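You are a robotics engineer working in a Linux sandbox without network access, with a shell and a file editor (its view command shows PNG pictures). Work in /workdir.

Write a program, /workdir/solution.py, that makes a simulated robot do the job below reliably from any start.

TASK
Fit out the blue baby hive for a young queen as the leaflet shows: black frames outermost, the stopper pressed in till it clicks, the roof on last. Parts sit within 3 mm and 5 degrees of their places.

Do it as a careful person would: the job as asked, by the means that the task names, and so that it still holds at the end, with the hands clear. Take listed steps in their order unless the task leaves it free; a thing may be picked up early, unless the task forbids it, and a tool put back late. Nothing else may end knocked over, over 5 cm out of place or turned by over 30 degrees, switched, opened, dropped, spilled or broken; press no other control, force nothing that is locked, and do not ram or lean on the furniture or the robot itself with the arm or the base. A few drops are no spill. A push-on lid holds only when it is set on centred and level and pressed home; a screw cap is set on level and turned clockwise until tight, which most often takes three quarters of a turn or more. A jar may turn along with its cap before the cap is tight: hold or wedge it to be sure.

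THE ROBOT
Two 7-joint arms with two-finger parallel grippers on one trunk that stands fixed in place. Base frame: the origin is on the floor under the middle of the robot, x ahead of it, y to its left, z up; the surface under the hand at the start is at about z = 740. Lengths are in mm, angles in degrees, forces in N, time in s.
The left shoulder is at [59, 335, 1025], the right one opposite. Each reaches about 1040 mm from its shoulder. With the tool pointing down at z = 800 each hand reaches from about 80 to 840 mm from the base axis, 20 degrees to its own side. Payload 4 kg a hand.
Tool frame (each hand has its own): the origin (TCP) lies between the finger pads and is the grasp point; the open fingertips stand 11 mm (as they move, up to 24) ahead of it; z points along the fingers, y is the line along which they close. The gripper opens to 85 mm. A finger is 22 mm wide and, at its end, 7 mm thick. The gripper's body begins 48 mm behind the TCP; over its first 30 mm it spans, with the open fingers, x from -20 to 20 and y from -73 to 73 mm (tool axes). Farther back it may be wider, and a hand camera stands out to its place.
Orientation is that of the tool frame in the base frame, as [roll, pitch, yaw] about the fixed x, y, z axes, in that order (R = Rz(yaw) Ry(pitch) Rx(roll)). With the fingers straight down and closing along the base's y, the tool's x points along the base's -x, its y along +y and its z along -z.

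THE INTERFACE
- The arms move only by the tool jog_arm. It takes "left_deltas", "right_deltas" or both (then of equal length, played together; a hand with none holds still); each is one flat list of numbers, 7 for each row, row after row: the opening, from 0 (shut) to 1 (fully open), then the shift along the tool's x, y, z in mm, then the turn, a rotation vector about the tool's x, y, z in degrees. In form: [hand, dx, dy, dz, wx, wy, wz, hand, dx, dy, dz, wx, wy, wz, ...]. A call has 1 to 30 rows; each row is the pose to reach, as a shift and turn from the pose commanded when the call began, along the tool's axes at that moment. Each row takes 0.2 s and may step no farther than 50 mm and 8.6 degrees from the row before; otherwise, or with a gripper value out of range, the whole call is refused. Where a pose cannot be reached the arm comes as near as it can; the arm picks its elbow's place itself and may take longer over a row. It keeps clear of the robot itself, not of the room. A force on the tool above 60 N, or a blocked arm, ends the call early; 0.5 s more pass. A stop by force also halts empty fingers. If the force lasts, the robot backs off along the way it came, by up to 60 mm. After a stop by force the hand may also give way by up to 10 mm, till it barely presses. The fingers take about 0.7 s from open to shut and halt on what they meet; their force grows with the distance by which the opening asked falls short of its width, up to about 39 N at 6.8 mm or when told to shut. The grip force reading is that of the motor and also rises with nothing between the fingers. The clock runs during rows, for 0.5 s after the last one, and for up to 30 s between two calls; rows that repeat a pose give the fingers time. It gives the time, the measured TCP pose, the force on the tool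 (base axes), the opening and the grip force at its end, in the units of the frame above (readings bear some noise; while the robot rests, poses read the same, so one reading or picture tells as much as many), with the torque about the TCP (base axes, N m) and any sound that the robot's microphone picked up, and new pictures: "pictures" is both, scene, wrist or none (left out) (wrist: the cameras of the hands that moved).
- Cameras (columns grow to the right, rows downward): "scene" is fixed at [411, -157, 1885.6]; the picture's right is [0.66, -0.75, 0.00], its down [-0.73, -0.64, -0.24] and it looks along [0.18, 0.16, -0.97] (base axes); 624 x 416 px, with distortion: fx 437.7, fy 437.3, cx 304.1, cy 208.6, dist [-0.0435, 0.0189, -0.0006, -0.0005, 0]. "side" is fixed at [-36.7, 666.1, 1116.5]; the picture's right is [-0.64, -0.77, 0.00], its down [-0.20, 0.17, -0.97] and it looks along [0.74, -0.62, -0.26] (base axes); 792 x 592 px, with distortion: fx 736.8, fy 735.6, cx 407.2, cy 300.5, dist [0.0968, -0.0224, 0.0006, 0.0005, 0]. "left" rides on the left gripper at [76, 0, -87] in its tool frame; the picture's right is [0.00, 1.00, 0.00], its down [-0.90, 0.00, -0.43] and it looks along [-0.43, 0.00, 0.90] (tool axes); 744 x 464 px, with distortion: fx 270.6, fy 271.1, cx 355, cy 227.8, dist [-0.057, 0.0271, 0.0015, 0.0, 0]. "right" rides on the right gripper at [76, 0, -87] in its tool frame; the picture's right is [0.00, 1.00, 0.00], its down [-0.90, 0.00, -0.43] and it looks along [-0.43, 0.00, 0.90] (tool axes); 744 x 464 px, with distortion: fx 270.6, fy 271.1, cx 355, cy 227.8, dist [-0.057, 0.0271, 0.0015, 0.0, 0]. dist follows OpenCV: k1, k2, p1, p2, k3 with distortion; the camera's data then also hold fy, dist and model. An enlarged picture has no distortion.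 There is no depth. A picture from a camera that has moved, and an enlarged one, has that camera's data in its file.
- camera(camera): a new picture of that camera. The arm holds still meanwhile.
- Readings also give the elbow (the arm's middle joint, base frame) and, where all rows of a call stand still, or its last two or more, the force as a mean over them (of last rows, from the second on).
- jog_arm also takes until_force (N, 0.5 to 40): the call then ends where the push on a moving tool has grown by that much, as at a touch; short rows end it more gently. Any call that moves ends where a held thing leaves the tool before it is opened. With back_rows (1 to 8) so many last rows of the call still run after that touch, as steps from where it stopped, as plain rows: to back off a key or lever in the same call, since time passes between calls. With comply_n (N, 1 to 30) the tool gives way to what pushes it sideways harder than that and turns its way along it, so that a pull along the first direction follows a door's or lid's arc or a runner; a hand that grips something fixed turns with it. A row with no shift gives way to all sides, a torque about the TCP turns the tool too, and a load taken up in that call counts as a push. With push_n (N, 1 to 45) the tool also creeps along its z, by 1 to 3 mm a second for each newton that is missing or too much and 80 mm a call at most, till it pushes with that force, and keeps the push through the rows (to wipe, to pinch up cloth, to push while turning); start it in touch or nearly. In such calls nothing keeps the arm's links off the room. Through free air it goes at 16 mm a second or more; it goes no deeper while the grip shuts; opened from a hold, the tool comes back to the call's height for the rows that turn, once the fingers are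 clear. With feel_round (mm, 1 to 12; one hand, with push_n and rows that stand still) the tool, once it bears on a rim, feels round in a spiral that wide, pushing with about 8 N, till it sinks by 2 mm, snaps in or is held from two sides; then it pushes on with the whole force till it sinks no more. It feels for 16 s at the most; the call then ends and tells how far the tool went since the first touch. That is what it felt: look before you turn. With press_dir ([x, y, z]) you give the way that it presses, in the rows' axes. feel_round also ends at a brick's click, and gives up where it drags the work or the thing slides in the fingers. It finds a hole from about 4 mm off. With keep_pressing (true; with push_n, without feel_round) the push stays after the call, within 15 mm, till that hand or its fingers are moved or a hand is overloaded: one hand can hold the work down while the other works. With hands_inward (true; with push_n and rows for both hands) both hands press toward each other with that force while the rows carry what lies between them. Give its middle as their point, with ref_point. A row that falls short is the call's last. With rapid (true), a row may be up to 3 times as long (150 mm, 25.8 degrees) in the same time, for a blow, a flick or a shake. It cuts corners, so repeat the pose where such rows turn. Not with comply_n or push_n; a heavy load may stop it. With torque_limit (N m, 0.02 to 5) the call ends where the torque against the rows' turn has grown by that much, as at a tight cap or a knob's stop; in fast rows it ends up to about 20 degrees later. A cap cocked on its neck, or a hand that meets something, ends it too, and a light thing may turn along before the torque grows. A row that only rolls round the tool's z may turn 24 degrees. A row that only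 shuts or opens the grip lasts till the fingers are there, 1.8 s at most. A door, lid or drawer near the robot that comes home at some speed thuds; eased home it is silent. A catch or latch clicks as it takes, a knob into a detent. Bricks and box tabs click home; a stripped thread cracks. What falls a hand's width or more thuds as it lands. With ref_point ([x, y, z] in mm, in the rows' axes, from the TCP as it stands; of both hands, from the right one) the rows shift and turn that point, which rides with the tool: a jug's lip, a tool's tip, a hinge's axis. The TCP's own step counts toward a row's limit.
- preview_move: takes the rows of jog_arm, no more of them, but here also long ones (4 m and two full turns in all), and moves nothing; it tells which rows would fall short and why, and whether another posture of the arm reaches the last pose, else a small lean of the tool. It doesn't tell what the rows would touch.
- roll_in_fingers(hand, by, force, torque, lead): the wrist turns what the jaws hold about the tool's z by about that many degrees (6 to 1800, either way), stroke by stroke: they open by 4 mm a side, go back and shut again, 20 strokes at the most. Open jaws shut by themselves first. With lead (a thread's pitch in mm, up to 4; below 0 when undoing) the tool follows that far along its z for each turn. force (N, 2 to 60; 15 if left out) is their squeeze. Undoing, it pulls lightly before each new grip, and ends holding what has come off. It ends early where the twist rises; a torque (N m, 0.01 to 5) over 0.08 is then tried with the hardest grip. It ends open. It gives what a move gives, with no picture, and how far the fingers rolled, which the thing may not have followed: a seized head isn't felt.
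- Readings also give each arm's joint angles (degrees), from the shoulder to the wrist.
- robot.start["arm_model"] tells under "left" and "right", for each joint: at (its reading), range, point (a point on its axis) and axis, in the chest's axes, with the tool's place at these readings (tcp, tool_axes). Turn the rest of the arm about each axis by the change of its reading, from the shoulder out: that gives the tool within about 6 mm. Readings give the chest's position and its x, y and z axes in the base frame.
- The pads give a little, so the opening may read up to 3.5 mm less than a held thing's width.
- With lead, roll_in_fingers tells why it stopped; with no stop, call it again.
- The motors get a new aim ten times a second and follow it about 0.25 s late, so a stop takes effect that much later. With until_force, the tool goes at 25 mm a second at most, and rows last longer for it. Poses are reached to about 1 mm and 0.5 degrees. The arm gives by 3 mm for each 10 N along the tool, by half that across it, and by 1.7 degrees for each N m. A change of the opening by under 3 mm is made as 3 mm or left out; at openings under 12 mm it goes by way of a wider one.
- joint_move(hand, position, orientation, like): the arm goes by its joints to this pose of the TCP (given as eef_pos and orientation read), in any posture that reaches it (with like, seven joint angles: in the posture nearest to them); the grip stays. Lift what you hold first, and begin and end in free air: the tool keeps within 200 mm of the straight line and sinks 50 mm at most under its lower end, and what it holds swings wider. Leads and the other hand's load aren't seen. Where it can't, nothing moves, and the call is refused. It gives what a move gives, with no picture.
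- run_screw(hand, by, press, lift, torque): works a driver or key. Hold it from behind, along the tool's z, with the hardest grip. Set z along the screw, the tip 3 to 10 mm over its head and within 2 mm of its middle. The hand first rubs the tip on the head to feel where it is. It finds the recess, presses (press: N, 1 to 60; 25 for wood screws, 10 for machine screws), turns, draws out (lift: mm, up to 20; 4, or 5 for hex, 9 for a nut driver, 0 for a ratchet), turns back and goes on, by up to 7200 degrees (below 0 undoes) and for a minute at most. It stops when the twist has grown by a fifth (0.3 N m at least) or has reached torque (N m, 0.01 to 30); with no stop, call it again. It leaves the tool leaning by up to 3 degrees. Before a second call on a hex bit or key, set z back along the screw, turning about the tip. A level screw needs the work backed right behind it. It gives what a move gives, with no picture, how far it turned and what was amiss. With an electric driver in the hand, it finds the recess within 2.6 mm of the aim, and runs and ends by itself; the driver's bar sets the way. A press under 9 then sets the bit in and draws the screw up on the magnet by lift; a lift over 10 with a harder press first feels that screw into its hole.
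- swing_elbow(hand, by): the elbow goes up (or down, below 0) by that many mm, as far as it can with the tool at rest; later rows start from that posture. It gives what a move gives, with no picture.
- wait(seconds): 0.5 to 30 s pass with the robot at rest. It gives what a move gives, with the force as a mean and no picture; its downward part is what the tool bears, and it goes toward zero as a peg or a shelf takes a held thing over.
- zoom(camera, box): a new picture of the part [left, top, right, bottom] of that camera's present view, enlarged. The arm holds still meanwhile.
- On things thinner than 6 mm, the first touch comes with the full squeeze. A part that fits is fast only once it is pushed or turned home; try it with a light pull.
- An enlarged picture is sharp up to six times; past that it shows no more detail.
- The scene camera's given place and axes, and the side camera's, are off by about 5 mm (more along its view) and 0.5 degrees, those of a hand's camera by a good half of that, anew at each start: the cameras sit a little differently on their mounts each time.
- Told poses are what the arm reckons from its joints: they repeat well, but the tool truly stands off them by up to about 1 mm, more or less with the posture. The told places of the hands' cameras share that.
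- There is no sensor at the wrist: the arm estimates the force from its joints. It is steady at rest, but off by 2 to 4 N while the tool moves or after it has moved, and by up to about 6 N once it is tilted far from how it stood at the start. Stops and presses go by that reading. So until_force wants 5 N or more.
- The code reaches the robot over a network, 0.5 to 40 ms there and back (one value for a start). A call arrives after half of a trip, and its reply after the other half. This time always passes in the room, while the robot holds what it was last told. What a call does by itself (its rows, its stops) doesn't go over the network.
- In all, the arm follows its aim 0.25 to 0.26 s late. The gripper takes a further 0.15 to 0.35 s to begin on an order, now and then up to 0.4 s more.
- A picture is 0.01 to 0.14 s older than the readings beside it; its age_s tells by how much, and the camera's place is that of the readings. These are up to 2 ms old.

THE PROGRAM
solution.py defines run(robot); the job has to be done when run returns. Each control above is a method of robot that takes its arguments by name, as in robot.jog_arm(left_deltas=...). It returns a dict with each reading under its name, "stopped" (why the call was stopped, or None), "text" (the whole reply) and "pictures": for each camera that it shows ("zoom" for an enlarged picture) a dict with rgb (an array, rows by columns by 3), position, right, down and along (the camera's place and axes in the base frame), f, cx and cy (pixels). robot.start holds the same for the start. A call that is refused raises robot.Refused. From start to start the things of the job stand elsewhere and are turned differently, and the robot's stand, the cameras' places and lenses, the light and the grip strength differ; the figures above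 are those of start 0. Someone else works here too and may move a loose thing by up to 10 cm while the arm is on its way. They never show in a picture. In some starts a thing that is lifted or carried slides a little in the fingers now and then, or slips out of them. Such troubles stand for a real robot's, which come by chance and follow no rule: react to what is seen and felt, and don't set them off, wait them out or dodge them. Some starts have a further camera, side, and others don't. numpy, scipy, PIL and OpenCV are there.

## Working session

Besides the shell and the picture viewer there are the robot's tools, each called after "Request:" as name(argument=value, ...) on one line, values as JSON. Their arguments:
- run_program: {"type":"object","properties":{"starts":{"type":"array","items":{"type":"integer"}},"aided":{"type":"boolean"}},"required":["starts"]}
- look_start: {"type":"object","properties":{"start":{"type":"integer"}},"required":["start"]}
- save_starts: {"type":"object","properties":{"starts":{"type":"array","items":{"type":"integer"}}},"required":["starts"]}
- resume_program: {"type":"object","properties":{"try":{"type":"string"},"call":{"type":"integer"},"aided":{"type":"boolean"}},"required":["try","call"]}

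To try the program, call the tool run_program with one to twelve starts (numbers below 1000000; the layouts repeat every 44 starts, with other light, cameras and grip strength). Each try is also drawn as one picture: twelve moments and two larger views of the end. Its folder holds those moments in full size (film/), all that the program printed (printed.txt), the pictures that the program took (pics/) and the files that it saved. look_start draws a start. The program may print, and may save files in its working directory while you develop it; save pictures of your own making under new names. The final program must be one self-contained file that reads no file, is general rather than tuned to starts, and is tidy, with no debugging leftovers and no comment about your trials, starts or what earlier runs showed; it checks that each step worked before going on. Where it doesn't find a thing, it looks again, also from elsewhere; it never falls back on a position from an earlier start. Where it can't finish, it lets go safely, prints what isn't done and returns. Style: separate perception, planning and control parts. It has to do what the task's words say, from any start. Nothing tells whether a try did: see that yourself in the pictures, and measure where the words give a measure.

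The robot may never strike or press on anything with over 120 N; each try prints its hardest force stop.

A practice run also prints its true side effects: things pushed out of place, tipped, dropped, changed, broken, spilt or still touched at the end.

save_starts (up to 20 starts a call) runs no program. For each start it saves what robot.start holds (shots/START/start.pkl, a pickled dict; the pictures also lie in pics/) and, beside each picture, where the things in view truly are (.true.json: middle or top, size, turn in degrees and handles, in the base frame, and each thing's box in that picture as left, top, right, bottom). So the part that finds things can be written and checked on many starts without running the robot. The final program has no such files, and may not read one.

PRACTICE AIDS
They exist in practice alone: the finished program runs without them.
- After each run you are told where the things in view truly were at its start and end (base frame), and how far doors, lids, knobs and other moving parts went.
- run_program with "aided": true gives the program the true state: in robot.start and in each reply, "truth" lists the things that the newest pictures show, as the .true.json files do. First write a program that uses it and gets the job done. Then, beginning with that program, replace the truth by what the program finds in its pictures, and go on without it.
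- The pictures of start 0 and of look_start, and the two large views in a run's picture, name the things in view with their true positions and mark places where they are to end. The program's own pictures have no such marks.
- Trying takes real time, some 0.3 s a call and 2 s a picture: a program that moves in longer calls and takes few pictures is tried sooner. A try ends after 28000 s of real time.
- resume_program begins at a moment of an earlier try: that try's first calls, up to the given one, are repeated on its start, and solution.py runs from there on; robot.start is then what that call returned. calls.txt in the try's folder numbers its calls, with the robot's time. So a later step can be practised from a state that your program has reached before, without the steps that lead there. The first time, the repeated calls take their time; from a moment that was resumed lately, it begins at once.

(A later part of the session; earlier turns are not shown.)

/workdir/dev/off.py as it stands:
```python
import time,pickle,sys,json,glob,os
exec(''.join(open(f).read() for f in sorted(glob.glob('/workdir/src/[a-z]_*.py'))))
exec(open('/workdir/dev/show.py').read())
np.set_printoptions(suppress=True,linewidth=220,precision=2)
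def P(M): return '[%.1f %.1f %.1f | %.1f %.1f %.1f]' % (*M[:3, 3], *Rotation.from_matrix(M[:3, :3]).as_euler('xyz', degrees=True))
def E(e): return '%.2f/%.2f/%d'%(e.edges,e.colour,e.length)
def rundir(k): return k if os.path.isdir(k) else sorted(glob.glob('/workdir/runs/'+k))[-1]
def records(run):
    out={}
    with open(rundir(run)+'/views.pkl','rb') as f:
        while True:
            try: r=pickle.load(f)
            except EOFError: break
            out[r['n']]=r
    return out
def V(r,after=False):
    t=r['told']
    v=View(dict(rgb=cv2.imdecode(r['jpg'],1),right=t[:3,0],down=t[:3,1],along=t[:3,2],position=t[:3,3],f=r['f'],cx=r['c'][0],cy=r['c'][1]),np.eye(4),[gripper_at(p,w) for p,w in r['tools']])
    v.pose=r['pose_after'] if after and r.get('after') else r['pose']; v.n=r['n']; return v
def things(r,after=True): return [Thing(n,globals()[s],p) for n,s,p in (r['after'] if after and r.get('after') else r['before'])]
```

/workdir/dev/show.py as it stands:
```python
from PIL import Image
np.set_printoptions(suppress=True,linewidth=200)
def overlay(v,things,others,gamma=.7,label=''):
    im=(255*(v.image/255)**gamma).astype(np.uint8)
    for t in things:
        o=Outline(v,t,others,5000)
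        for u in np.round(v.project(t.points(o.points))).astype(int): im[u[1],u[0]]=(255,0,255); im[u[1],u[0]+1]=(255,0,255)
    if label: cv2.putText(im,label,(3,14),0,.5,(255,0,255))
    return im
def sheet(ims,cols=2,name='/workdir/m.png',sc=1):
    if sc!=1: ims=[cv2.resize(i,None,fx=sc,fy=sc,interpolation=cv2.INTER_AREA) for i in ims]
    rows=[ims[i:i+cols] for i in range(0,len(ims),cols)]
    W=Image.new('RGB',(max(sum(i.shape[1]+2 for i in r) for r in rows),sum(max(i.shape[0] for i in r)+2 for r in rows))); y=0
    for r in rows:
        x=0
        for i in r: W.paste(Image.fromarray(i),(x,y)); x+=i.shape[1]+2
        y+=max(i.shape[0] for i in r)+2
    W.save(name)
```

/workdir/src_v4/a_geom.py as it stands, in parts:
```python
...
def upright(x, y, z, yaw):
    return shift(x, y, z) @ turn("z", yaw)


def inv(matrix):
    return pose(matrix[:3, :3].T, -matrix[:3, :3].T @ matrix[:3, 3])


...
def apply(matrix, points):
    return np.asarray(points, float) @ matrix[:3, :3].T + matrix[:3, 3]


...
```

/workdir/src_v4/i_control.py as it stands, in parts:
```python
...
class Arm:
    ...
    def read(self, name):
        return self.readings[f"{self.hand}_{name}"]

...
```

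```bash
cd /workdir; python3 dev/err.py '035*' | cut -c1-200; cat > dev/hist.py <<'EOF'
"""hist.py run name : truth of a part in the hive frame over the views"""
exec(open('/workdir/dev/off.py').read())
R=records(sys.argv[1]); last=None
for n,r in R.items():
    T=r['truth'] or []; h=[t for t in T if t['name']=='baby hive']; p=[t for t in T if t['name']==sys.argv[2]]
    if h and p:
        cur=(h[0]['centre'],h[0]['yaw'],[(t['centre'],t['yaw'],t['tilt']) for t in p])
        if cur!=last: print('v%d c%d'%(n,r['call']),[(apply(inv(upright(*h[0]['centre'][:2],740,h[0]['yaw'])),t['centre'])+(0,-11,0)).round(1) for t in p],cur)
        last=cur
EOF
python3 dev/hist.py 035_start102 feeder;  python3 dev/hist.py 035_start107 feeder; grep "inspect feeder\|======" runs/035_start10[27]/log.txt | head -40
```

```text
start100 14 parts; worst fondant 1.9 [-0.2  1.8  0.5] | feed 1.7 [ 1.3 -0.9  0.5] | inner 1.4 [ 1.3 -0.   0.2] | angle max 4.2 tilt 1
start101 14 parts; worst vent 844.9 [-116.8 -336.9 -766. ] | fondant 3.5 [2.6 2.2 0.5] | fondant 2.8 [2.3 1.5 0.5] | angle max 107.5 tilt 180
start102 14 parts; worst fondant 4.5 [-3.9 -2.1  0.5] | feeder 3.4 [-3.4 -0.2  0. ] | fondant 3.1 [-3.1 -0.3  0.5] | angle max 1.7 tilt 2
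start103 14 parts; worst feed 1200.6 [ 713.5  475.3 -840.5] | hive 913.5 [-137.4 -326.6 -842. ] | feeder 2.0 [1.7 1.  0. ] | angle max 46.5 tilt 165
start105 14 parts; worst hive 1.6 [1.3 1.  0. ] | comb 1.5 [ 0.3  1.5 -0.3] | entrance 1.5 [-1.4  0.7  0. ] | angle max 1.2 tilt 2
start107 14 parts; worst fondant 4.4 [-4.2  1.4  0.5] | fondant 3.8 [-3.7  0.5  0.5] | feeder 3.7 [-3.7 -0.1  0. ] | angle max 0.0 tilt 1
_start88 14 parts; worst fondant 2.7 [-1.6  2.1  0.5] | fondant 1.6 [-1.2 -0.9  0.5] | comb 1.2 [ 0.1  1.2 -0.3] | angle max 0.5 tilt 2
_start90 14 parts; worst comb 1.4 [ 0.5  1.3 -0.3] | inner 1.3 [-0.8  1.   0.2] | fondant 1.1 [0.2 1.  0.5] | angle max 1.7 tilt 1
_start93 14 parts; worst fondant 1.9 [ 1.8 -0.3  0.5] | feed 1.9 [-0.3  1.8  0.5] | inner 1.6 [-0.8  1.3  0.2] | angle max 0.1 tilt 2
_start94 14 parts; worst fondant 1.4 [ 1.  -0.9  0.5] | entrance 1.4 [ 0.6 -1.3  0. ] | comb 1.2 [-0.2 -1.2 -0.3] | angle max 1.9 tilt 2
_start96 14 parts; worst comb 1.7 [ 0.4 -1.6 -0.3] | hive 1.5 [ 1.5 -0.1  0. ] | foundation 1.4 [ 1.4  0.1 -0.3] | angle max 2.5 tilt 2
_start98 14 parts; worst fondant 2.7 [-1.7  2.   0.5] | entrance 1.3 [-1.1  0.6  0. ] | comb 1.2 [-1.2  0.2 -0.3] | angle max 0.5 tilt 2
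queen excluder     [ 0.1 -0.1  0. ] [0.3 0.5 0. ] max 1.0
feeder             [-0.3  0.2  0. ] [1.6 0.5 0. ] max 3.7
fondant block      [-0.3  0.5  0.5] [1.9 1.1 0. ] max 4.5
entrance slide     [-0.5 -0.3  0. ] [0.5 0.7 0. ] max 1.6
vent slide         [ -9.3 -28.5 -63.8] [ 32.4  93.  211.7] max 844.9
foundation frame   [ 0.1  0.3 -0.3] [0.7 0.5 0. ] max 1.4
comb frame         [ 0.2  0.1 -0.3] [0.5 0.7 0. ] max 1.8
inner cover        [-0.1  0.4  0.2] [0.8 0.8 0. ] max 2.0
hive roof          [-11.1 -27.  -70.2] [ 38.1  90.4 232.7] max 913.5
feed hole stopper  [ 59.5  39.5 -69.6] [197.2 131.4 232.4] max 1200.6
v1 c5 [array([-438.5, -102.2,   56. ])] ([752.0, 3.0, 797.0], -80.0, [([586.0, 419.0, 796.0], -89.0, 0)])
v17 c62 [array([-422.9, -109.7,   56. ])] ([714.0, 4.0, 797.0], -86.0, [([586.0, 419.0, 796.0], -89.0, 0)])
v31 c114 [array([ 97. ,   0.3, 187. ])] ([714.0, 4.0, 797.0], -86.0, [([732.0, -92.0, 927.0], -86.0, 0)])
v33 c118 [array([ 96.1,   1.3, 168. ])] ([714.0, 4.0, 797.0], -86.0, [([733.0, -91.0, 908.0], -85.0, 0)])
v35 c122 [array([ 98. ,   0.2, 114. ])] ([714.0, 4.0, 797.0], -86.0, [([732.0, -93.0, 854.0], -85.0, 0)])
v37 c131 [array([98.1,  1.2, 58. ])] ([714.0, 4.0, 797.0], -86.0, [([733.0, -93.0, 798.0], -85.0, 0)])
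v48 c166 [array([96. , -0.7, 58. ])] ([714.0, 4.0, 797.0], -86.0, [([731.0, -91.0, 798.0], -85.0, 0)])
v181 c674 [array([96. ,  0.3, 58. ])] ([714.0, 4.0, 797.0], -86.0, [([732.0, -91.0, 798.0], -85.0, 0)])
v200 c728 [array([96. , -0.7, 58. ])] ([714.0, 4.0, 797.0], -86.0, [([731.0, -91.0, 798.0], -85.0, 0)])
v212 c774 [array([95. ,  0.4, 58. ])] ([714.0, 4.0, 797.0], -86.0, [([732.0, -90.0, 798.0], -85.0, 0)])
v217 c797 [array([96. ,  0.3, 58. ])] ([714.0, 5.0, 797.0], -86.0, [([732.0, -90.0, 798.0], -85.0, 0)])
v1 c5 [array([-451.9,   22.6,   56. ])] ([718.0, -36.0, 797.0], -73.0, [([618.0, 406.0, 796.0], -94.0, 0)])
v17 c62 [array([-460.6,    9.3,   56. ])] ([686.0, -50.0, 797.0], -79.0, [([618.0, 406.0, 796.0], -94.0, 0)])
v31 c114 [array([ 96.8,  -0.3, 188. ])] ([686.0, -50.0, 797.0], -79.0, [([715.0, -143.0, 928.0], -79.0, 0)])
v33 c118 [array([ 95.8,  -0.1, 168. ])] ([686.0, -50.0, 797.0], -79.0, [([715.0, -142.0, 908.0], -79.0, 1)])
v35 c122 [array([ 99.8,  -0.9, 114. ])] ([686.0, -50.0, 797.0], -79.0, [([715.0, -146.0, 854.0], -79.0, 0)])
v37 c131 [array([99. ,  0.3, 58. ])] ([686.0, -50.0, 797.0], -79.0, [([716.0, -145.0, 798.0], -79.0, 0)])
v62 c237 [array([96.8, -0.3, 58. ])] ([686.0, -50.0, 797.0], -79.0, [([715.0, -143.0, 798.0], -79.0, 0)])
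v73 c279 [array([96. ,  0.9, 58. ])] ([686.0, -50.0, 797.0], -79.0, [([716.0, -142.0, 798.0], -79.0, 0)])
v129 c461 [array([96. ,  0.9, 58. ])] ([686.0, -51.0, 797.0], -79.0, [([716.0, -143.0, 798.0], -79.0, 0)])
v131 c470 [array([95.8, -0.1, 58. ])] ([687.0, -51.0, 797.0], -79.0, [([716.0, -143.0, 798.0], -79.0, 0)])
v144 c507 [array([95.8, -0.1, 58. ])] ([687.0, -50.0, 797.0], -79.0, [([716.0, -142.0, 798.0], -79.0, 0)])
runs/035_start102/log.txt:c62 v17 ====== queen excluder
runs/035_start102/log.txt:c99 v28 ====== feeder
runs/035_start102/log.txt:c135 v39 inspect feeder True [-0.77  0.73 -0.05 -0.09  0.39  0.17]
runs/035_start102/log.txt:c135 v39 ====== fondant block
runs/035_start102/log.txt:c170 v50 ====== fondant block
runs/035_start102/log.txt:c210 v61 ====== black frame
runs/035_start102/log.txt:c326 v87 ====== comb frame
runs/035_start102/log.txt:c405 v110 ====== comb frame
runs/035_start102/log.txt:c435 v119 ====== comb frame
runs/035_start102/log.txt:c465 v128 ====== black frame
runs/035_start102/log.txt:c495 v137 ====== entrance slide
runs/035_start102/log.txt:c633 v168 ====== vent slide
runs/035_start102/log.txt:c678 v183 ====== inner cover
runs/035_start102/log.txt:c732 v202 ====== stopper
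runs/035_start102/log.txt:c778 v214 ====== roof
runs/035_start107/log.txt:c62 v17 ====== queen excluder
runs/035_start107/log.txt:c99 v28 ====== feeder
runs/035_start107/log.txt:c135 v39 inspect feeder True [-0.17  0.42  0.11  0.04  0.16 -0.03]
runs/035_start107/log.txt:c135 v39 ====== fondant block
runs/035_start107/log.txt:c241 v64 ====== fondant block
runs/035_start107/log.txt:c283 v75 ====== black frame
runs/035_start107/log.txt:c313 v84 ====== comb frame
runs/035_start107/log.txt:c343 v93 ====== comb frame
runs/035_start107/log.txt:c373 v102 ====== comb frame
runs/035_start107/log.txt:c404 v111 ====== black frame
runs/035_start107/log.txt:c434 v120 ====== entrance slide
runs/035_start107/log.txt:c474 v133 ====== vent slide
runs/035_start107/log.txt:c511 v146 ====== inner cover
runs/035_start107/log.txt:c595 v169 ====== stopper
runs/035_start107/log.txt:c640 v181 ====== roof
```

```bash
cd /workdir; ls; wc -l src/*.py; cat dev/L.sh; cat dev/hist.py; cat dev/err.py
```

```text
dev
g166.png
g279.png
g38.png
h_a.txt
h_b.txt
m.png
pics
runs
shots
solution.py
src
src_v1
src_v2
src_v3
src_v4
start0
    88 src/a_geom.py
   142 src/b_shape.py
   224 src/c_kit.py
   397 src/d_vision.py
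   209 src/e_hunt.py
   183 src/f_scene.py
   305 src/g_plan.py
   306 src/h_pick.py
   225 src/i_control.py
   586 src/j_job.py
  2665 total
L () 
{ 
    awk -v a=$2 -v b=$3 '{ if (match($0,/c[0-9]+/)) n=substr($0,RSTART+1,RLENGTH-1)+0; if (n>=a && n<=b) print }' runs/$1/log.txt | cut -c1-${4:-210}
}
"""hist.py run name : truth of a part in the hive frame over the views"""
exec(open('/workdir/dev/off.py').read())
R=records(sys.argv[1]); last=None
for n,r in R.items():
    T=r['truth'] or []; h=[t for t in T if t['name']=='baby hive']; p=[t for t in T if t['name']==sys.argv[2]]
    if h and p:
        cur=(h[0]['centre'],h[0]['yaw'],[(t['centre'],t['yaw'],t['tilt']) for t in p])
        if cur!=last: print('v%d c%d'%(n,r['call']),[(apply(inv(upright(*h[0]['centre'][:2],740,h[0]['yaw'])),t['centre'])+(0,-11,0)).round(1) for t in p],cur)
        last=cur
"""err.py run... : errors of the parts in the hive frame from the last truths (aided runs); or - to parse pasted lines"""
import sys,re,glob,pickle,numpy as np
PL={'queen excluder':[(74.2,0,58)],'feeder':[(99.5,0,58)],'fondant block':[(99.5,22,49.5),(99.5,-22,49.5)],'entrance slide':[(-59,-76.4,39)],'vent slide':[(59,-76.4,39)],
 'foundation frame':[(-95,0,64.3),(49,0,64.3)],'comb frame':[(-59,0,64.3),(-23,0,64.3),(13,0,64.3)],'inner cover':[(0,0,117.8)],'hive roof':[(0,0,132)],'feed hole stopper':[(94,0,116.5)]}
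def report(tag,T):
    h=[t for t in T if t[0]=='baby hive'][0]; best=None
    for dy in np.arange(-.5,.51,.1):
        a=np.radians(h[2]+dy); R=np.array([[np.cos(a),np.sin(a),0],[-np.sin(a),np.cos(a),0],[0,0,1]]); out=[]
        for n,c,yaw,*tilt in T:
            if n in PL:
                p=R@(np.array(c)-(h[1][0],h[1][1],740))+(0,-11,0); e=min((p-q for q in PL[n]),key=np.linalg.norm)
                per=360 if n in('entrance slide','vent slide','inner cover') else 180
                out.append((n,e,0 if 'stopper' in n else (yaw-h[2]-dy+per/2)%per-per/2,tilt[0] if tilt else 0))
        s=sum(o[1]@o[1] for o in out)
        if best is None or s<best[0]: best=(s,out)
    out=best[1]; w=sorted(out,key=lambda o:-np.linalg.norm(o[1]))
    print(tag,len(out),'parts; worst',' | '.join('%s %.1f %s'%(o[0].split()[0],np.linalg.norm(o[1]),o[1].round(1)) for o in w[:3]),'| angle max %.1f tilt %s'%(max(abs(o[2]) for o in out),max(o[3] for o in out)))
    return out
if sys.argv[1]=='-':
    for line in sys.stdin:
        if 'middle' in line: report(line[:6],[(m[1].strip(),eval(m[2]),float(m[3])) for m in re.finditer(r'([a-z ]+) middle (\[.*?\]), turned (-?[\d.]+)',line)])
else:
  allo=[]
  for pat in sys.argv[1:]:
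    for d in sorted(glob.glob('/workdir/runs/'+pat)):
        last={}
        with open(d+'/views.pkl','rb') as f:
            while True:
                try: r=pickle.load(f)
                except EOFError: break
                for n in {t['name'] for t in r['truth'] or []}:
                    L=[t for t in r['truth'] if t['name']==n]
                    if len(L)>=len(PL.get(n,[0])): last[n]=L
        allo+=report(d[-8:],[(t['name'],t['centre'],t['yaw'],t['tilt']) for L in last.values() for t in L])
  for n in PL:
    e=np.array([o[1] for o in allo if o[0]==n]); print(n.ljust(18),e.mean(0).round(1),e.std(0).round(1),'max %.1f'%np.linalg.norm(e,axis=1).max())
```

```bash
cd /workdir; cat src/a_geom.py src/b_shape.py src/c_kit.py
```

```text
"""Fits out the baby hive in the order of its leaflet.

Every part is found and measured by fitting its shape to the pictures of the
hand cameras. One hand works while the other watches from the side.
"""
from collections import defaultdict
from dataclasses import astuple, dataclass, replace
from functools import lru_cache
from itertools import count as count_up, islice, product
from operator import itemgetter

import cv2
import numpy as np
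from scipy.ndimage import gaussian_filter
from scipy.optimize import least_squares
from scipy.spatial import ConvexHull, cKDTree
from scipy.spatial.transform import Rotation

# ======================================================================
# Geometry (mm and degrees; poses are 4 x 4 matrices)
# ======================================================================

UP = np.array([0.0, 0.0, 1.0])
RIGHT_TURNS = Rotation.create_group("O").as_matrix()


def pose(rotation=None, position=(0.0, 0.0, 0.0)):
    matrix = np.eye(4)
    if rotation is not None:
        matrix[:3, :3] = rotation
    matrix[:3, 3] = position
    return matrix


def shift(x=0.0, y=0.0, z=0.0):
    return pose(None, (x, y, z))


def turn(axis, degrees):
    return pose(Rotation.from_euler(axis, degrees, degrees=True).as_matrix())


def upright(x, y, z, yaw):
    return shift(x, y, z) @ turn("z", yaw)


def inv(matrix):
    return pose(matrix[:3, :3].T, -matrix[:3, :3].T @ matrix[:3, 3])


def nearest_rotation(matrix):
    left, _, right = np.linalg.svd(matrix)
    return left @ right


def apply(matrix, points):
    return np.asarray(points, float) @ matrix[:3, :3].T + matrix[:3, 3]


def from_twist(twist):
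    """Pose from a shift and a rotation vector."""
    return pose(Rotation.from_rotvec(twist[3:], degrees=True).as_matrix(), twist[:3])


def to_twist(matrix):
    return np.r_[matrix[:3, 3], Rotation.from_matrix(matrix[:3, :3]).as_rotvec(degrees=True)]


def gap(first, second):
    """Distance and angle between two poses."""
    twist = to_twist(inv(first) @ second)
    return np.linalg.norm(twist[:3]), np.linalg.norm(twist[3:])


def yaw_of(matrix):
    return np.degrees(np.arctan2(matrix[1, 0], matrix[0, 0]))


def lean_of(matrix):
    return np.degrees(np.arccos(np.clip(matrix[2, 2], -1.0, 1.0)))


def wrap(degrees, period=360.0):
    return (degrees + period / 2) % period - period / 2


def unit(vectors):
    return vectors / np.maximum(np.linalg.norm(vectors, axis=-1, keepdims=True), 1e-9)


# ======================================================================
# Shapes: unions of convex solids
# ======================================================================

@dataclass
class Solid:
    corners: np.ndarray
    colour: str = ""


def block(xs, ys, zs, colour="", bevel=0.0):
    """A box, with all its edges bevelled on request."""
    corners = np.array(list(product(xs, ys, zs)), float)
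    if bevel:
        inward = np.sign(corners.mean(0) - corners) * bevel
        corners = np.concatenate([corners + inward * (1 - axis) for axis in np.eye(3)])
    return Solid(corners, colour)


def stack(levels, colour=""):
    """The hull of level rectangles, each given as (xs, ys, z)."""
    corners = [(x, y, z) for xs, ys, z in levels for x in xs for y in ys]
    return Solid(np.array(corners, float), colour)


def ring(radius, z, x=0.0, sides=32):
    angles = np.arange(sides) * 2 * np.pi / sides
    return np.c_[x + radius * np.cos(angles), radius * np.sin(angles), np.full(sides, z)]


def turned(profile, colour=""):
    """A round solid from pairs of radius and height."""
    return Solid(np.concatenate([ring(radius, z) for radius, z in profile]), colour)


def both(half):
    return (-half, half)


def mirrored(side, *values):
    return tuple(side * value for value in values)


class Shape:
    """Solids, with points sampled along their edges and on their faces."""

    def __init__(self, solids, lines=(), spacing=3.0):
        self.solids = solids
        self.hulls = [ConvexHull(solid.corners) for solid in solids]
        planes = [np.unique(hull.equations.round(5), axis=0) for hull in self.hulls]
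        self.first_plane = np.cumsum([0] + [len(group) for group in planes[:-1]])
        self.planes = np.concatenate(planes).astype(np.float32)
        self.corners = np.concatenate([solid.corners for solid in solids])
        self.low, self.high = self.corners.min(0), self.corners.max(0)
        self.centre = (self.low + self.high) / 2
        self.radius = np.linalg.norm(self.high - self.centre)
        self.box = np.array(list(product(*zip(self.low, self.high))))
        self.spacing = spacing
        self._sample_edges(lines)
        self._sample_faces()

    def distance(self, points):
        """Distance of points from the shape: negative inside, too small off corners."""
        heights = np.asarray(points, np.float32) @ self.planes[:, :3].T + self.planes[:, 3]
        return np.maximum.reduceat(heights, self.first_plane, axis=1).min(1)

    def hides(self, points, eye, skin=0.15):
        """Which of the points the shape hides from the eye."""
        return self.front(points, eye, skin) > 0

    def front(self, points, eye, skin=0.15):
        """How far along the way from each point to the eye the shape ends; 0 if it isn't on it."""
        rays = eye - points
        share = np.clip(((self.centre - points) * rays).sum(1) / (rays * rays).sum(1), 0, 1)
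        near = np.linalg.norm(points + share[:, None] * rays - self.centre, axis=1) < self.radius
        fronts = np.zeros(len(points))
        if near.any():
            normals, offsets = self.planes[:, :3], self.planes[:, 3] + np.float32(skin)
            start = points[near].astype(np.float32) @ normals.T + offsets
            end = normals @ eye.astype(np.float32) + offsets
            with np.errstate(divide="ignore", invalid="ignore"):
                crossing = start / (start - end)
            enter = np.where(start > 0, np.where(end > 0, 2, crossing), 0)
            leave = np.where((end > 0) & (start <= 0), crossing, 1)
            enter = np.maximum.reduceat(enter, self.first_plane, axis=1)
            leave = np.minimum.reduceat(leave, self.first_plane, axis=1)
            fronts[near] = np.where(enter < leave, leave, 0).max(1)
        return fronts

    def _along(self, first, second):
        count = max(1, round(np.linalg.norm(second - first) / self.spacing))
        return first + ((np.arange(count) + 0.5) / count)[:, None] * (second - first)

    def _sample_edges(self, lines):
        rows, colours = [], []
        for solid, hull in zip(self.solids, self.hulls):
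            for face, neighbours in enumerate(hull.neighbors):
                for corner, other in enumerate(neighbours):
                    normals = hull.equations[[face, other], :3]
                    if other < face or normals[0] @ normals[1] > 0.9995:
                        continue
                    first, second = solid.corners[np.delete(hull.simplices[face], corner)]
                    for point in self._along(first, second):
                        rows.append((point, unit(second - first), *normals))
                        colours.append(solid.colour)
        points, _, first, second = np.array(rows).transpose(1, 0, 2)
        cosine = (first * second).sum(1, keepdims=True)
        into_first, into_second = unit(cosine * first - second), unit(cosine * second - first)
        first_covered, second_covered, buried = (
            self.distance(points + 0.3 * way) < 0
            for way in (first + into_first, second + into_second, first + second))
        convex = ~(first_covered | second_covered | buried)
        concave = buried & (first_covered ^ second_covered)
        kept = np.flatnonzero(convex | concave)
        rows, colours = [rows[i] for i in kept], [colours[i] for i in kept]
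        concave = list(concave[kept])
        for line in lines:
            for first, second in zip(line[:-1], line[1:]):
                for point in self._along(first, second):
                    rows.append((point, unit(second - first), UP, UP))
                    colours.append("")
                    concave.append(True)
        self.edge, self.tangent, self.first, self.second = np.array(rows).transpose(1, 0, 2)
        self.edge_colour, self.concave = np.array(colours), np.array(concave)
        self.drawn = np.arange(len(rows)) >= len(kept)
        self.sharp = (self.first * self.second).sum(1) < 0.85

    def _sample_faces(self, count=400):
        triangles = np.concatenate([s.corners[h.simplices] for s, h in zip(self.solids, self.hulls)])
        normals = np.concatenate([hull.equations[:, :3] for hull in self.hulls])
        colours = np.repeat([s.colour for s in self.solids], [len(h.simplices) for h in self.hulls])
        sides = triangles[:, 1:] - triangles[:, :1]
        areas = np.linalg.norm(np.cross(sides[:, 0], sides[:, 1]), axis=1)
        random = np.random.default_rng(0)
        picks = random.choice(len(areas), count, p=areas / areas.sum())
        points = (random.dirichlet(np.ones(3), count)[:, :, None] * triangles[picks]).sum(1)
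        free = self.distance(points + 0.3 * normals[picks]) > 0
        self.face, self.face_colour = points[free], colours[picks][free]
        self.face_normal = normals[picks][free]
        self.core = self.face - 1.5 * self.face_normal


# ======================================================================
# The kit and the gripper. Each part's origin is the middle of its foot;
# the hive's x runs to the right along its front wall, its y to the back.
# ======================================================================

TABLE_Z = 740.0
FARTHEST_X = 880.0
BOARD_THICKNESS = 8.0
RIM_Z = 115.0
NOTCH_X = (-95.0, -59.0, -23.0, 13.0, 49.0)
GUIDE_X = 59.0
FEED_HOLE_X = 94.0
RACK_X = (-100.0, -50.0, 0.0, 50.0, 100.0)
RACK_Y = 78.0


def hive_shape():
    solids = [block(both(116), both(53), (0, 10))]
    gaps = [-116.0] + [x + half for x in NOTCH_X for half in both(9.7)] + [65.0]
    posts = ((65.0, 71.7), (76.7, 83.5))
    for side in (-1, 1):
        rail = mirrored(side, 46, 53)
        solids += [block(both(126), mirrored(side, 53, 63), (0, RIM_Z), "blue"),
                   block(mirrored(side, 116, 126), both(53), (0, RIM_Z), "blue"),
                   block((-116, 65), rail, (83, 96.2)),
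                   block((83.5, 116), mirrored(side, 45, 53), (10, 60))]
        teeth = [(xs, 96.2, 103) for xs in zip(gaps[::2], gaps[1::2])]
        for (left, right), foot, top in teeth + [(xs, 10, 104) for xs in posts]:
            solids.append(stack([((left, right), rail, foot), ((left, right), rail, 99),
                                 ((left + 2, right - 2), rail, top)]))
    for x in both(GUIDE_X):
        solids.append(block((x - 27, x + 27), (-71.6, -63), (0, 12)))
        for side in (-1, 1):
            solids += [block((x + side * 21, x + side * 27), (-71.6, -63), (12, 41.5)),
                       block((x + side * 16, x + side * 21), (-71.6, -68), (12, 39.5))]
    solids.append(block((-GUIDE_X - 27, -GUIDE_X + 27), (-85, -71.6), (0, 11), "yellow"))
    return Shape(solids, spacing=4.0)


def comb_board_shape():
    solids = [block(both(140), both(145), (0, BOARD_THICKNESS), "black", bevel=1.5)]
    for side in (-1, 1):
        rail = (RACK_Y + side * 46, RACK_Y + side * 54)
        solids.append(block(both(130), rail, (81, 93.5), "wood"))
        solids += [block(mirrored(end, 122, 130), rail, (8, 81), "wood") for end in (-1, 1)]
        solids.append(block((-45 + side * 2.5, -45 + side * 8.5), (-120, -40), (8, 28), "wood"))
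        solids += [block((5, 51), (y + side * 2.5, y + side * 8.5), (8, 26), "wood")
                   for y in (-34, -104)]
    return Shape(solids, spacing=4.0)


def frame_shape(colour, sheet):
    foot = [(both(6), both(40), 0), (both(9), both(43), 2.2), (both(9), both(43), 7.5)]
    return Shape([block(both(9), both(52), (74.4, 85), colour),
                  block(both(9), (-43, -36), (7.5, 74.4), colour),
                  block(both(9), (36, 43), (7.5, 74.4), colour),
                  stack(foot, colour),
                  block(both(sheet), both(36), (7.5, 74.4))])


def excluder_shape():
    foot = [(both(1.5), both(48), 0), (both(2), both(52), 4), (both(2), both(52), 12)]
    solids = [stack(foot), block(both(2), both(52), (80, 96), "white"),
              block(both(2), both(52), (12, 80))]
    window = ((-40, 12), (-40, 80), (40, 80), (40, 12), (-40, 12))
    return Shape(solids, lines=[np.array([(x, y, z) for y, z in window], float) for x in both(2)])


def feeder_shape():
    solids = [block(both(12), both(41), (0, 3), "green"),
              block(both(12), both(3), (3, 70), "green"),
              block(both(11.2), both(3), (70, 96), "green", bevel=0.6)]
    for side in (-1, 1):
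        solids += [block(mirrored(side, 12, 15), both(44), (0, 70), "green"),
                   block(both(12), mirrored(side, 41, 44), (0, 70), "green")]
    return Shape(solids, spacing=2.5)


def fondant_shape():
    inner, outer = (both(9), both(16)), (both(10.5), both(17.5))
    levels = [(*inner, 0), (*outer, 1.5), (*outer, 70.5), (*inner, 72)]
    return Shape([stack(levels, "cream")], spacing=2.0)


def slide_shape(colour):
    plate = [(both(16), both(1.5), 0), (both(20), both(2), 4.5), (both(20), both(2), 54)]
    return Shape([stack(plate, colour), block(both(6), (-24, -1), (42, 54), colour, bevel=1.0)],
                 spacing=1.5)


def cover_shape():
    hole = ring(11.8, 6, FEED_HOLE_X)
    return Shape([block(both(115), both(52), (0, 6), "wood"),
                  turned([(8, 6), (8, 20.5), (6.5, 22)], "brown")],
                 lines=[np.r_[hole, hole[:1]]])


def roof_shape():
    solids = [block(both(136), both(73), (34, 40), "grey"),
              block(both(50), both(9), (39, 58), "brown", bevel=1.8)]
    for side in (-1, 1):
        solids += [block(both(135.6), mirrored(side, 64.6, 72.6), (0, 34), "grey"),
                   block(mirrored(side, 127.6, 135.6), both(64.6), (0, 34), "grey")]
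    return Shape(solids, spacing=4.0)


HIVE = hive_shape()
COMB_BOARD = comb_board_shape()
EXCLUDER = excluder_shape()
FEEDER = feeder_shape()
FONDANT = fondant_shape()
COMB_FRAME = frame_shape("wood", 6.3)
BLACK_FRAME = frame_shape("black", 1.0)
ENTRANCE_SLIDE = slide_shape("yellow")
VENT_SLIDE = slide_shape("red")
COVER = cover_shape()
STOPPER = Shape([turned([(10.5, 0), (11.6, 1.2), (11.6, 6)], "orange"),
                 turned([(16, 6), (16, 16.5), (14.5, 18)], "orange")], spacing=2.0)
ROOF = roof_shape()
TABLE = Shape([block((0, 600), both(600), (-2, 0), "wood")], spacing=5.0)

RACK = [(x, RACK_Y, 18.0) for x in RACK_X]
SLIDE_SLOTS = [(28.0, y, BOARD_THICKNESS) for y in (-34.0, -104.0)]
HOLDERS = {COMB_FRAME: RACK, BLACK_FRAME: RACK, EXCLUDER: [(-45.0, -80.0, BOARD_THICKNESS)],
           ENTRANCE_SLIDE: SLIDE_SLOTS, VENT_SLIDE: SLIDE_SLOTS}


def finger_reach(width):
    """How far the fingertips stand ahead of the TCP at an opening."""
    return 24.0 - 13.0 * (max(width - 10.0, 0.0) / 75.0) ** 2


@lru_cache(maxsize=None)
def gripper_shape(width):
    """The gripper and the wrist behind it, in the tool frame."""
    pad, tip = width / 2, finger_reach(width)
    solids = [turned([(38, -72), (45, -150), (45, -330)]),
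              block((60, 100), both(22), (-135, -104)),
              block((-55, -20), both(32), (-124, -87))]
    for side in (-1, 1):
        solids += [
            block(both(11), mirrored(side, pad, pad + 7), (tip - 37.5, tip)),
            block(both(7.5), mirrored(side, pad + 7, pad + 13.5), (tip - 40, tip - 6)),
            stack([(both(19.5), mirrored(side, pad + 1, pad + 14), tip - 38),
                   (both(19.5), mirrored(side, 5, 20), -78)]),
            stack([(both(14), mirrored(side, pad + 14, pad + 30), tip - 43),
                   (both(14), mirrored(side, pad + 14, pad + 34), tip - 51),
                   (both(14), mirrored(side, 40, 66 + width / 12), -60),
                   (both(14), mirrored(side, 25, 66 + width / 12), -80)])]
    return Shape(solids)


@dataclass(eq=False)
class Thing:
    """A shape at a pose. It looks the same when turned about its z by the symmetry."""
    name: str
    shape: Shape
    pose: np.ndarray = None
    symmetry: float = 360.0
    reversible: bool = False

    def points(self, local):
        return apply(self.pose, local)

    def middle(self):
        return self.points(self.shape.centre)

    def box(self, margin=0.0):
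        return self.points(self.shape.box + margin * np.sign(self.shape.box - self.shape.centre))

    def at(self, new_pose):
        return replace(self, pose=new_pose)

    def twins(self):
        """The moves within its own frame that leave it looking the same."""
        turns = [turn("z", angle) for angle in np.arange(0, 360, max(self.symmetry, 20))]
        flip = shift(z=self.shape.high[2]) @ turn("x", 180)
        return turns + [flip @ each for each in turns if self.reversible]

    def face(self, yaw):
        """Of its poses that look the same, takes the one nearest to a yaw."""
        rest = wrap(yaw - yaw_of(self.pose))
        self.pose = self.pose @ turn("z", rest - wrap(rest, self.symmetry))


def depth_of_points(points, shape, margin=25.0):
    """The least distance of points from a shape, up to the margin."""
    near = points[((points > shape.low - margin) & (points < shape.high + margin)).all(1)]
    return min(margin, shape.distance(near).min()) if len(near) else margin


def clearance(thing, others):
    """The least distance between a thing and others; negative where they overlap."""
    least = 25.0
    for other in others:
        if other is not thing:
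            into_other = inv(other.pose) @ thing.pose
            least = min(least, depth_of_points(apply(into_other, thing.shape.edge), other.shape),
                        depth_of_points(apply(inv(into_other), other.shape.edge), thing.shape))
    return least


def overlaps(thing, others):
    """Whether a good part of a thing lies within another one."""
    core = thing.points(thing.shape.core)
    return any((other.shape.distance(apply(inv(other.pose), core)) < 0).mean() > 0.2
               for other in others)


def lowest(thing):
    return thing.points(thing.shape.corners)[:, 2].min()


def headroom(thing, others):
    """The least distance of a thing from the table and from others."""
    return min(lowest(thing) - TABLE_Z, clearance(thing, others))


def resting(thing, others):
    """A thing's pose, lifted out of what it rests on as far as a measurement may be off."""
    lift = max(range(4), key=lambda z: min(headroom(thing.at(shift(z=z) @ thing.pose), others), -0.3) - z / 2)
    return shift(z=lift) @ thing.pose
```

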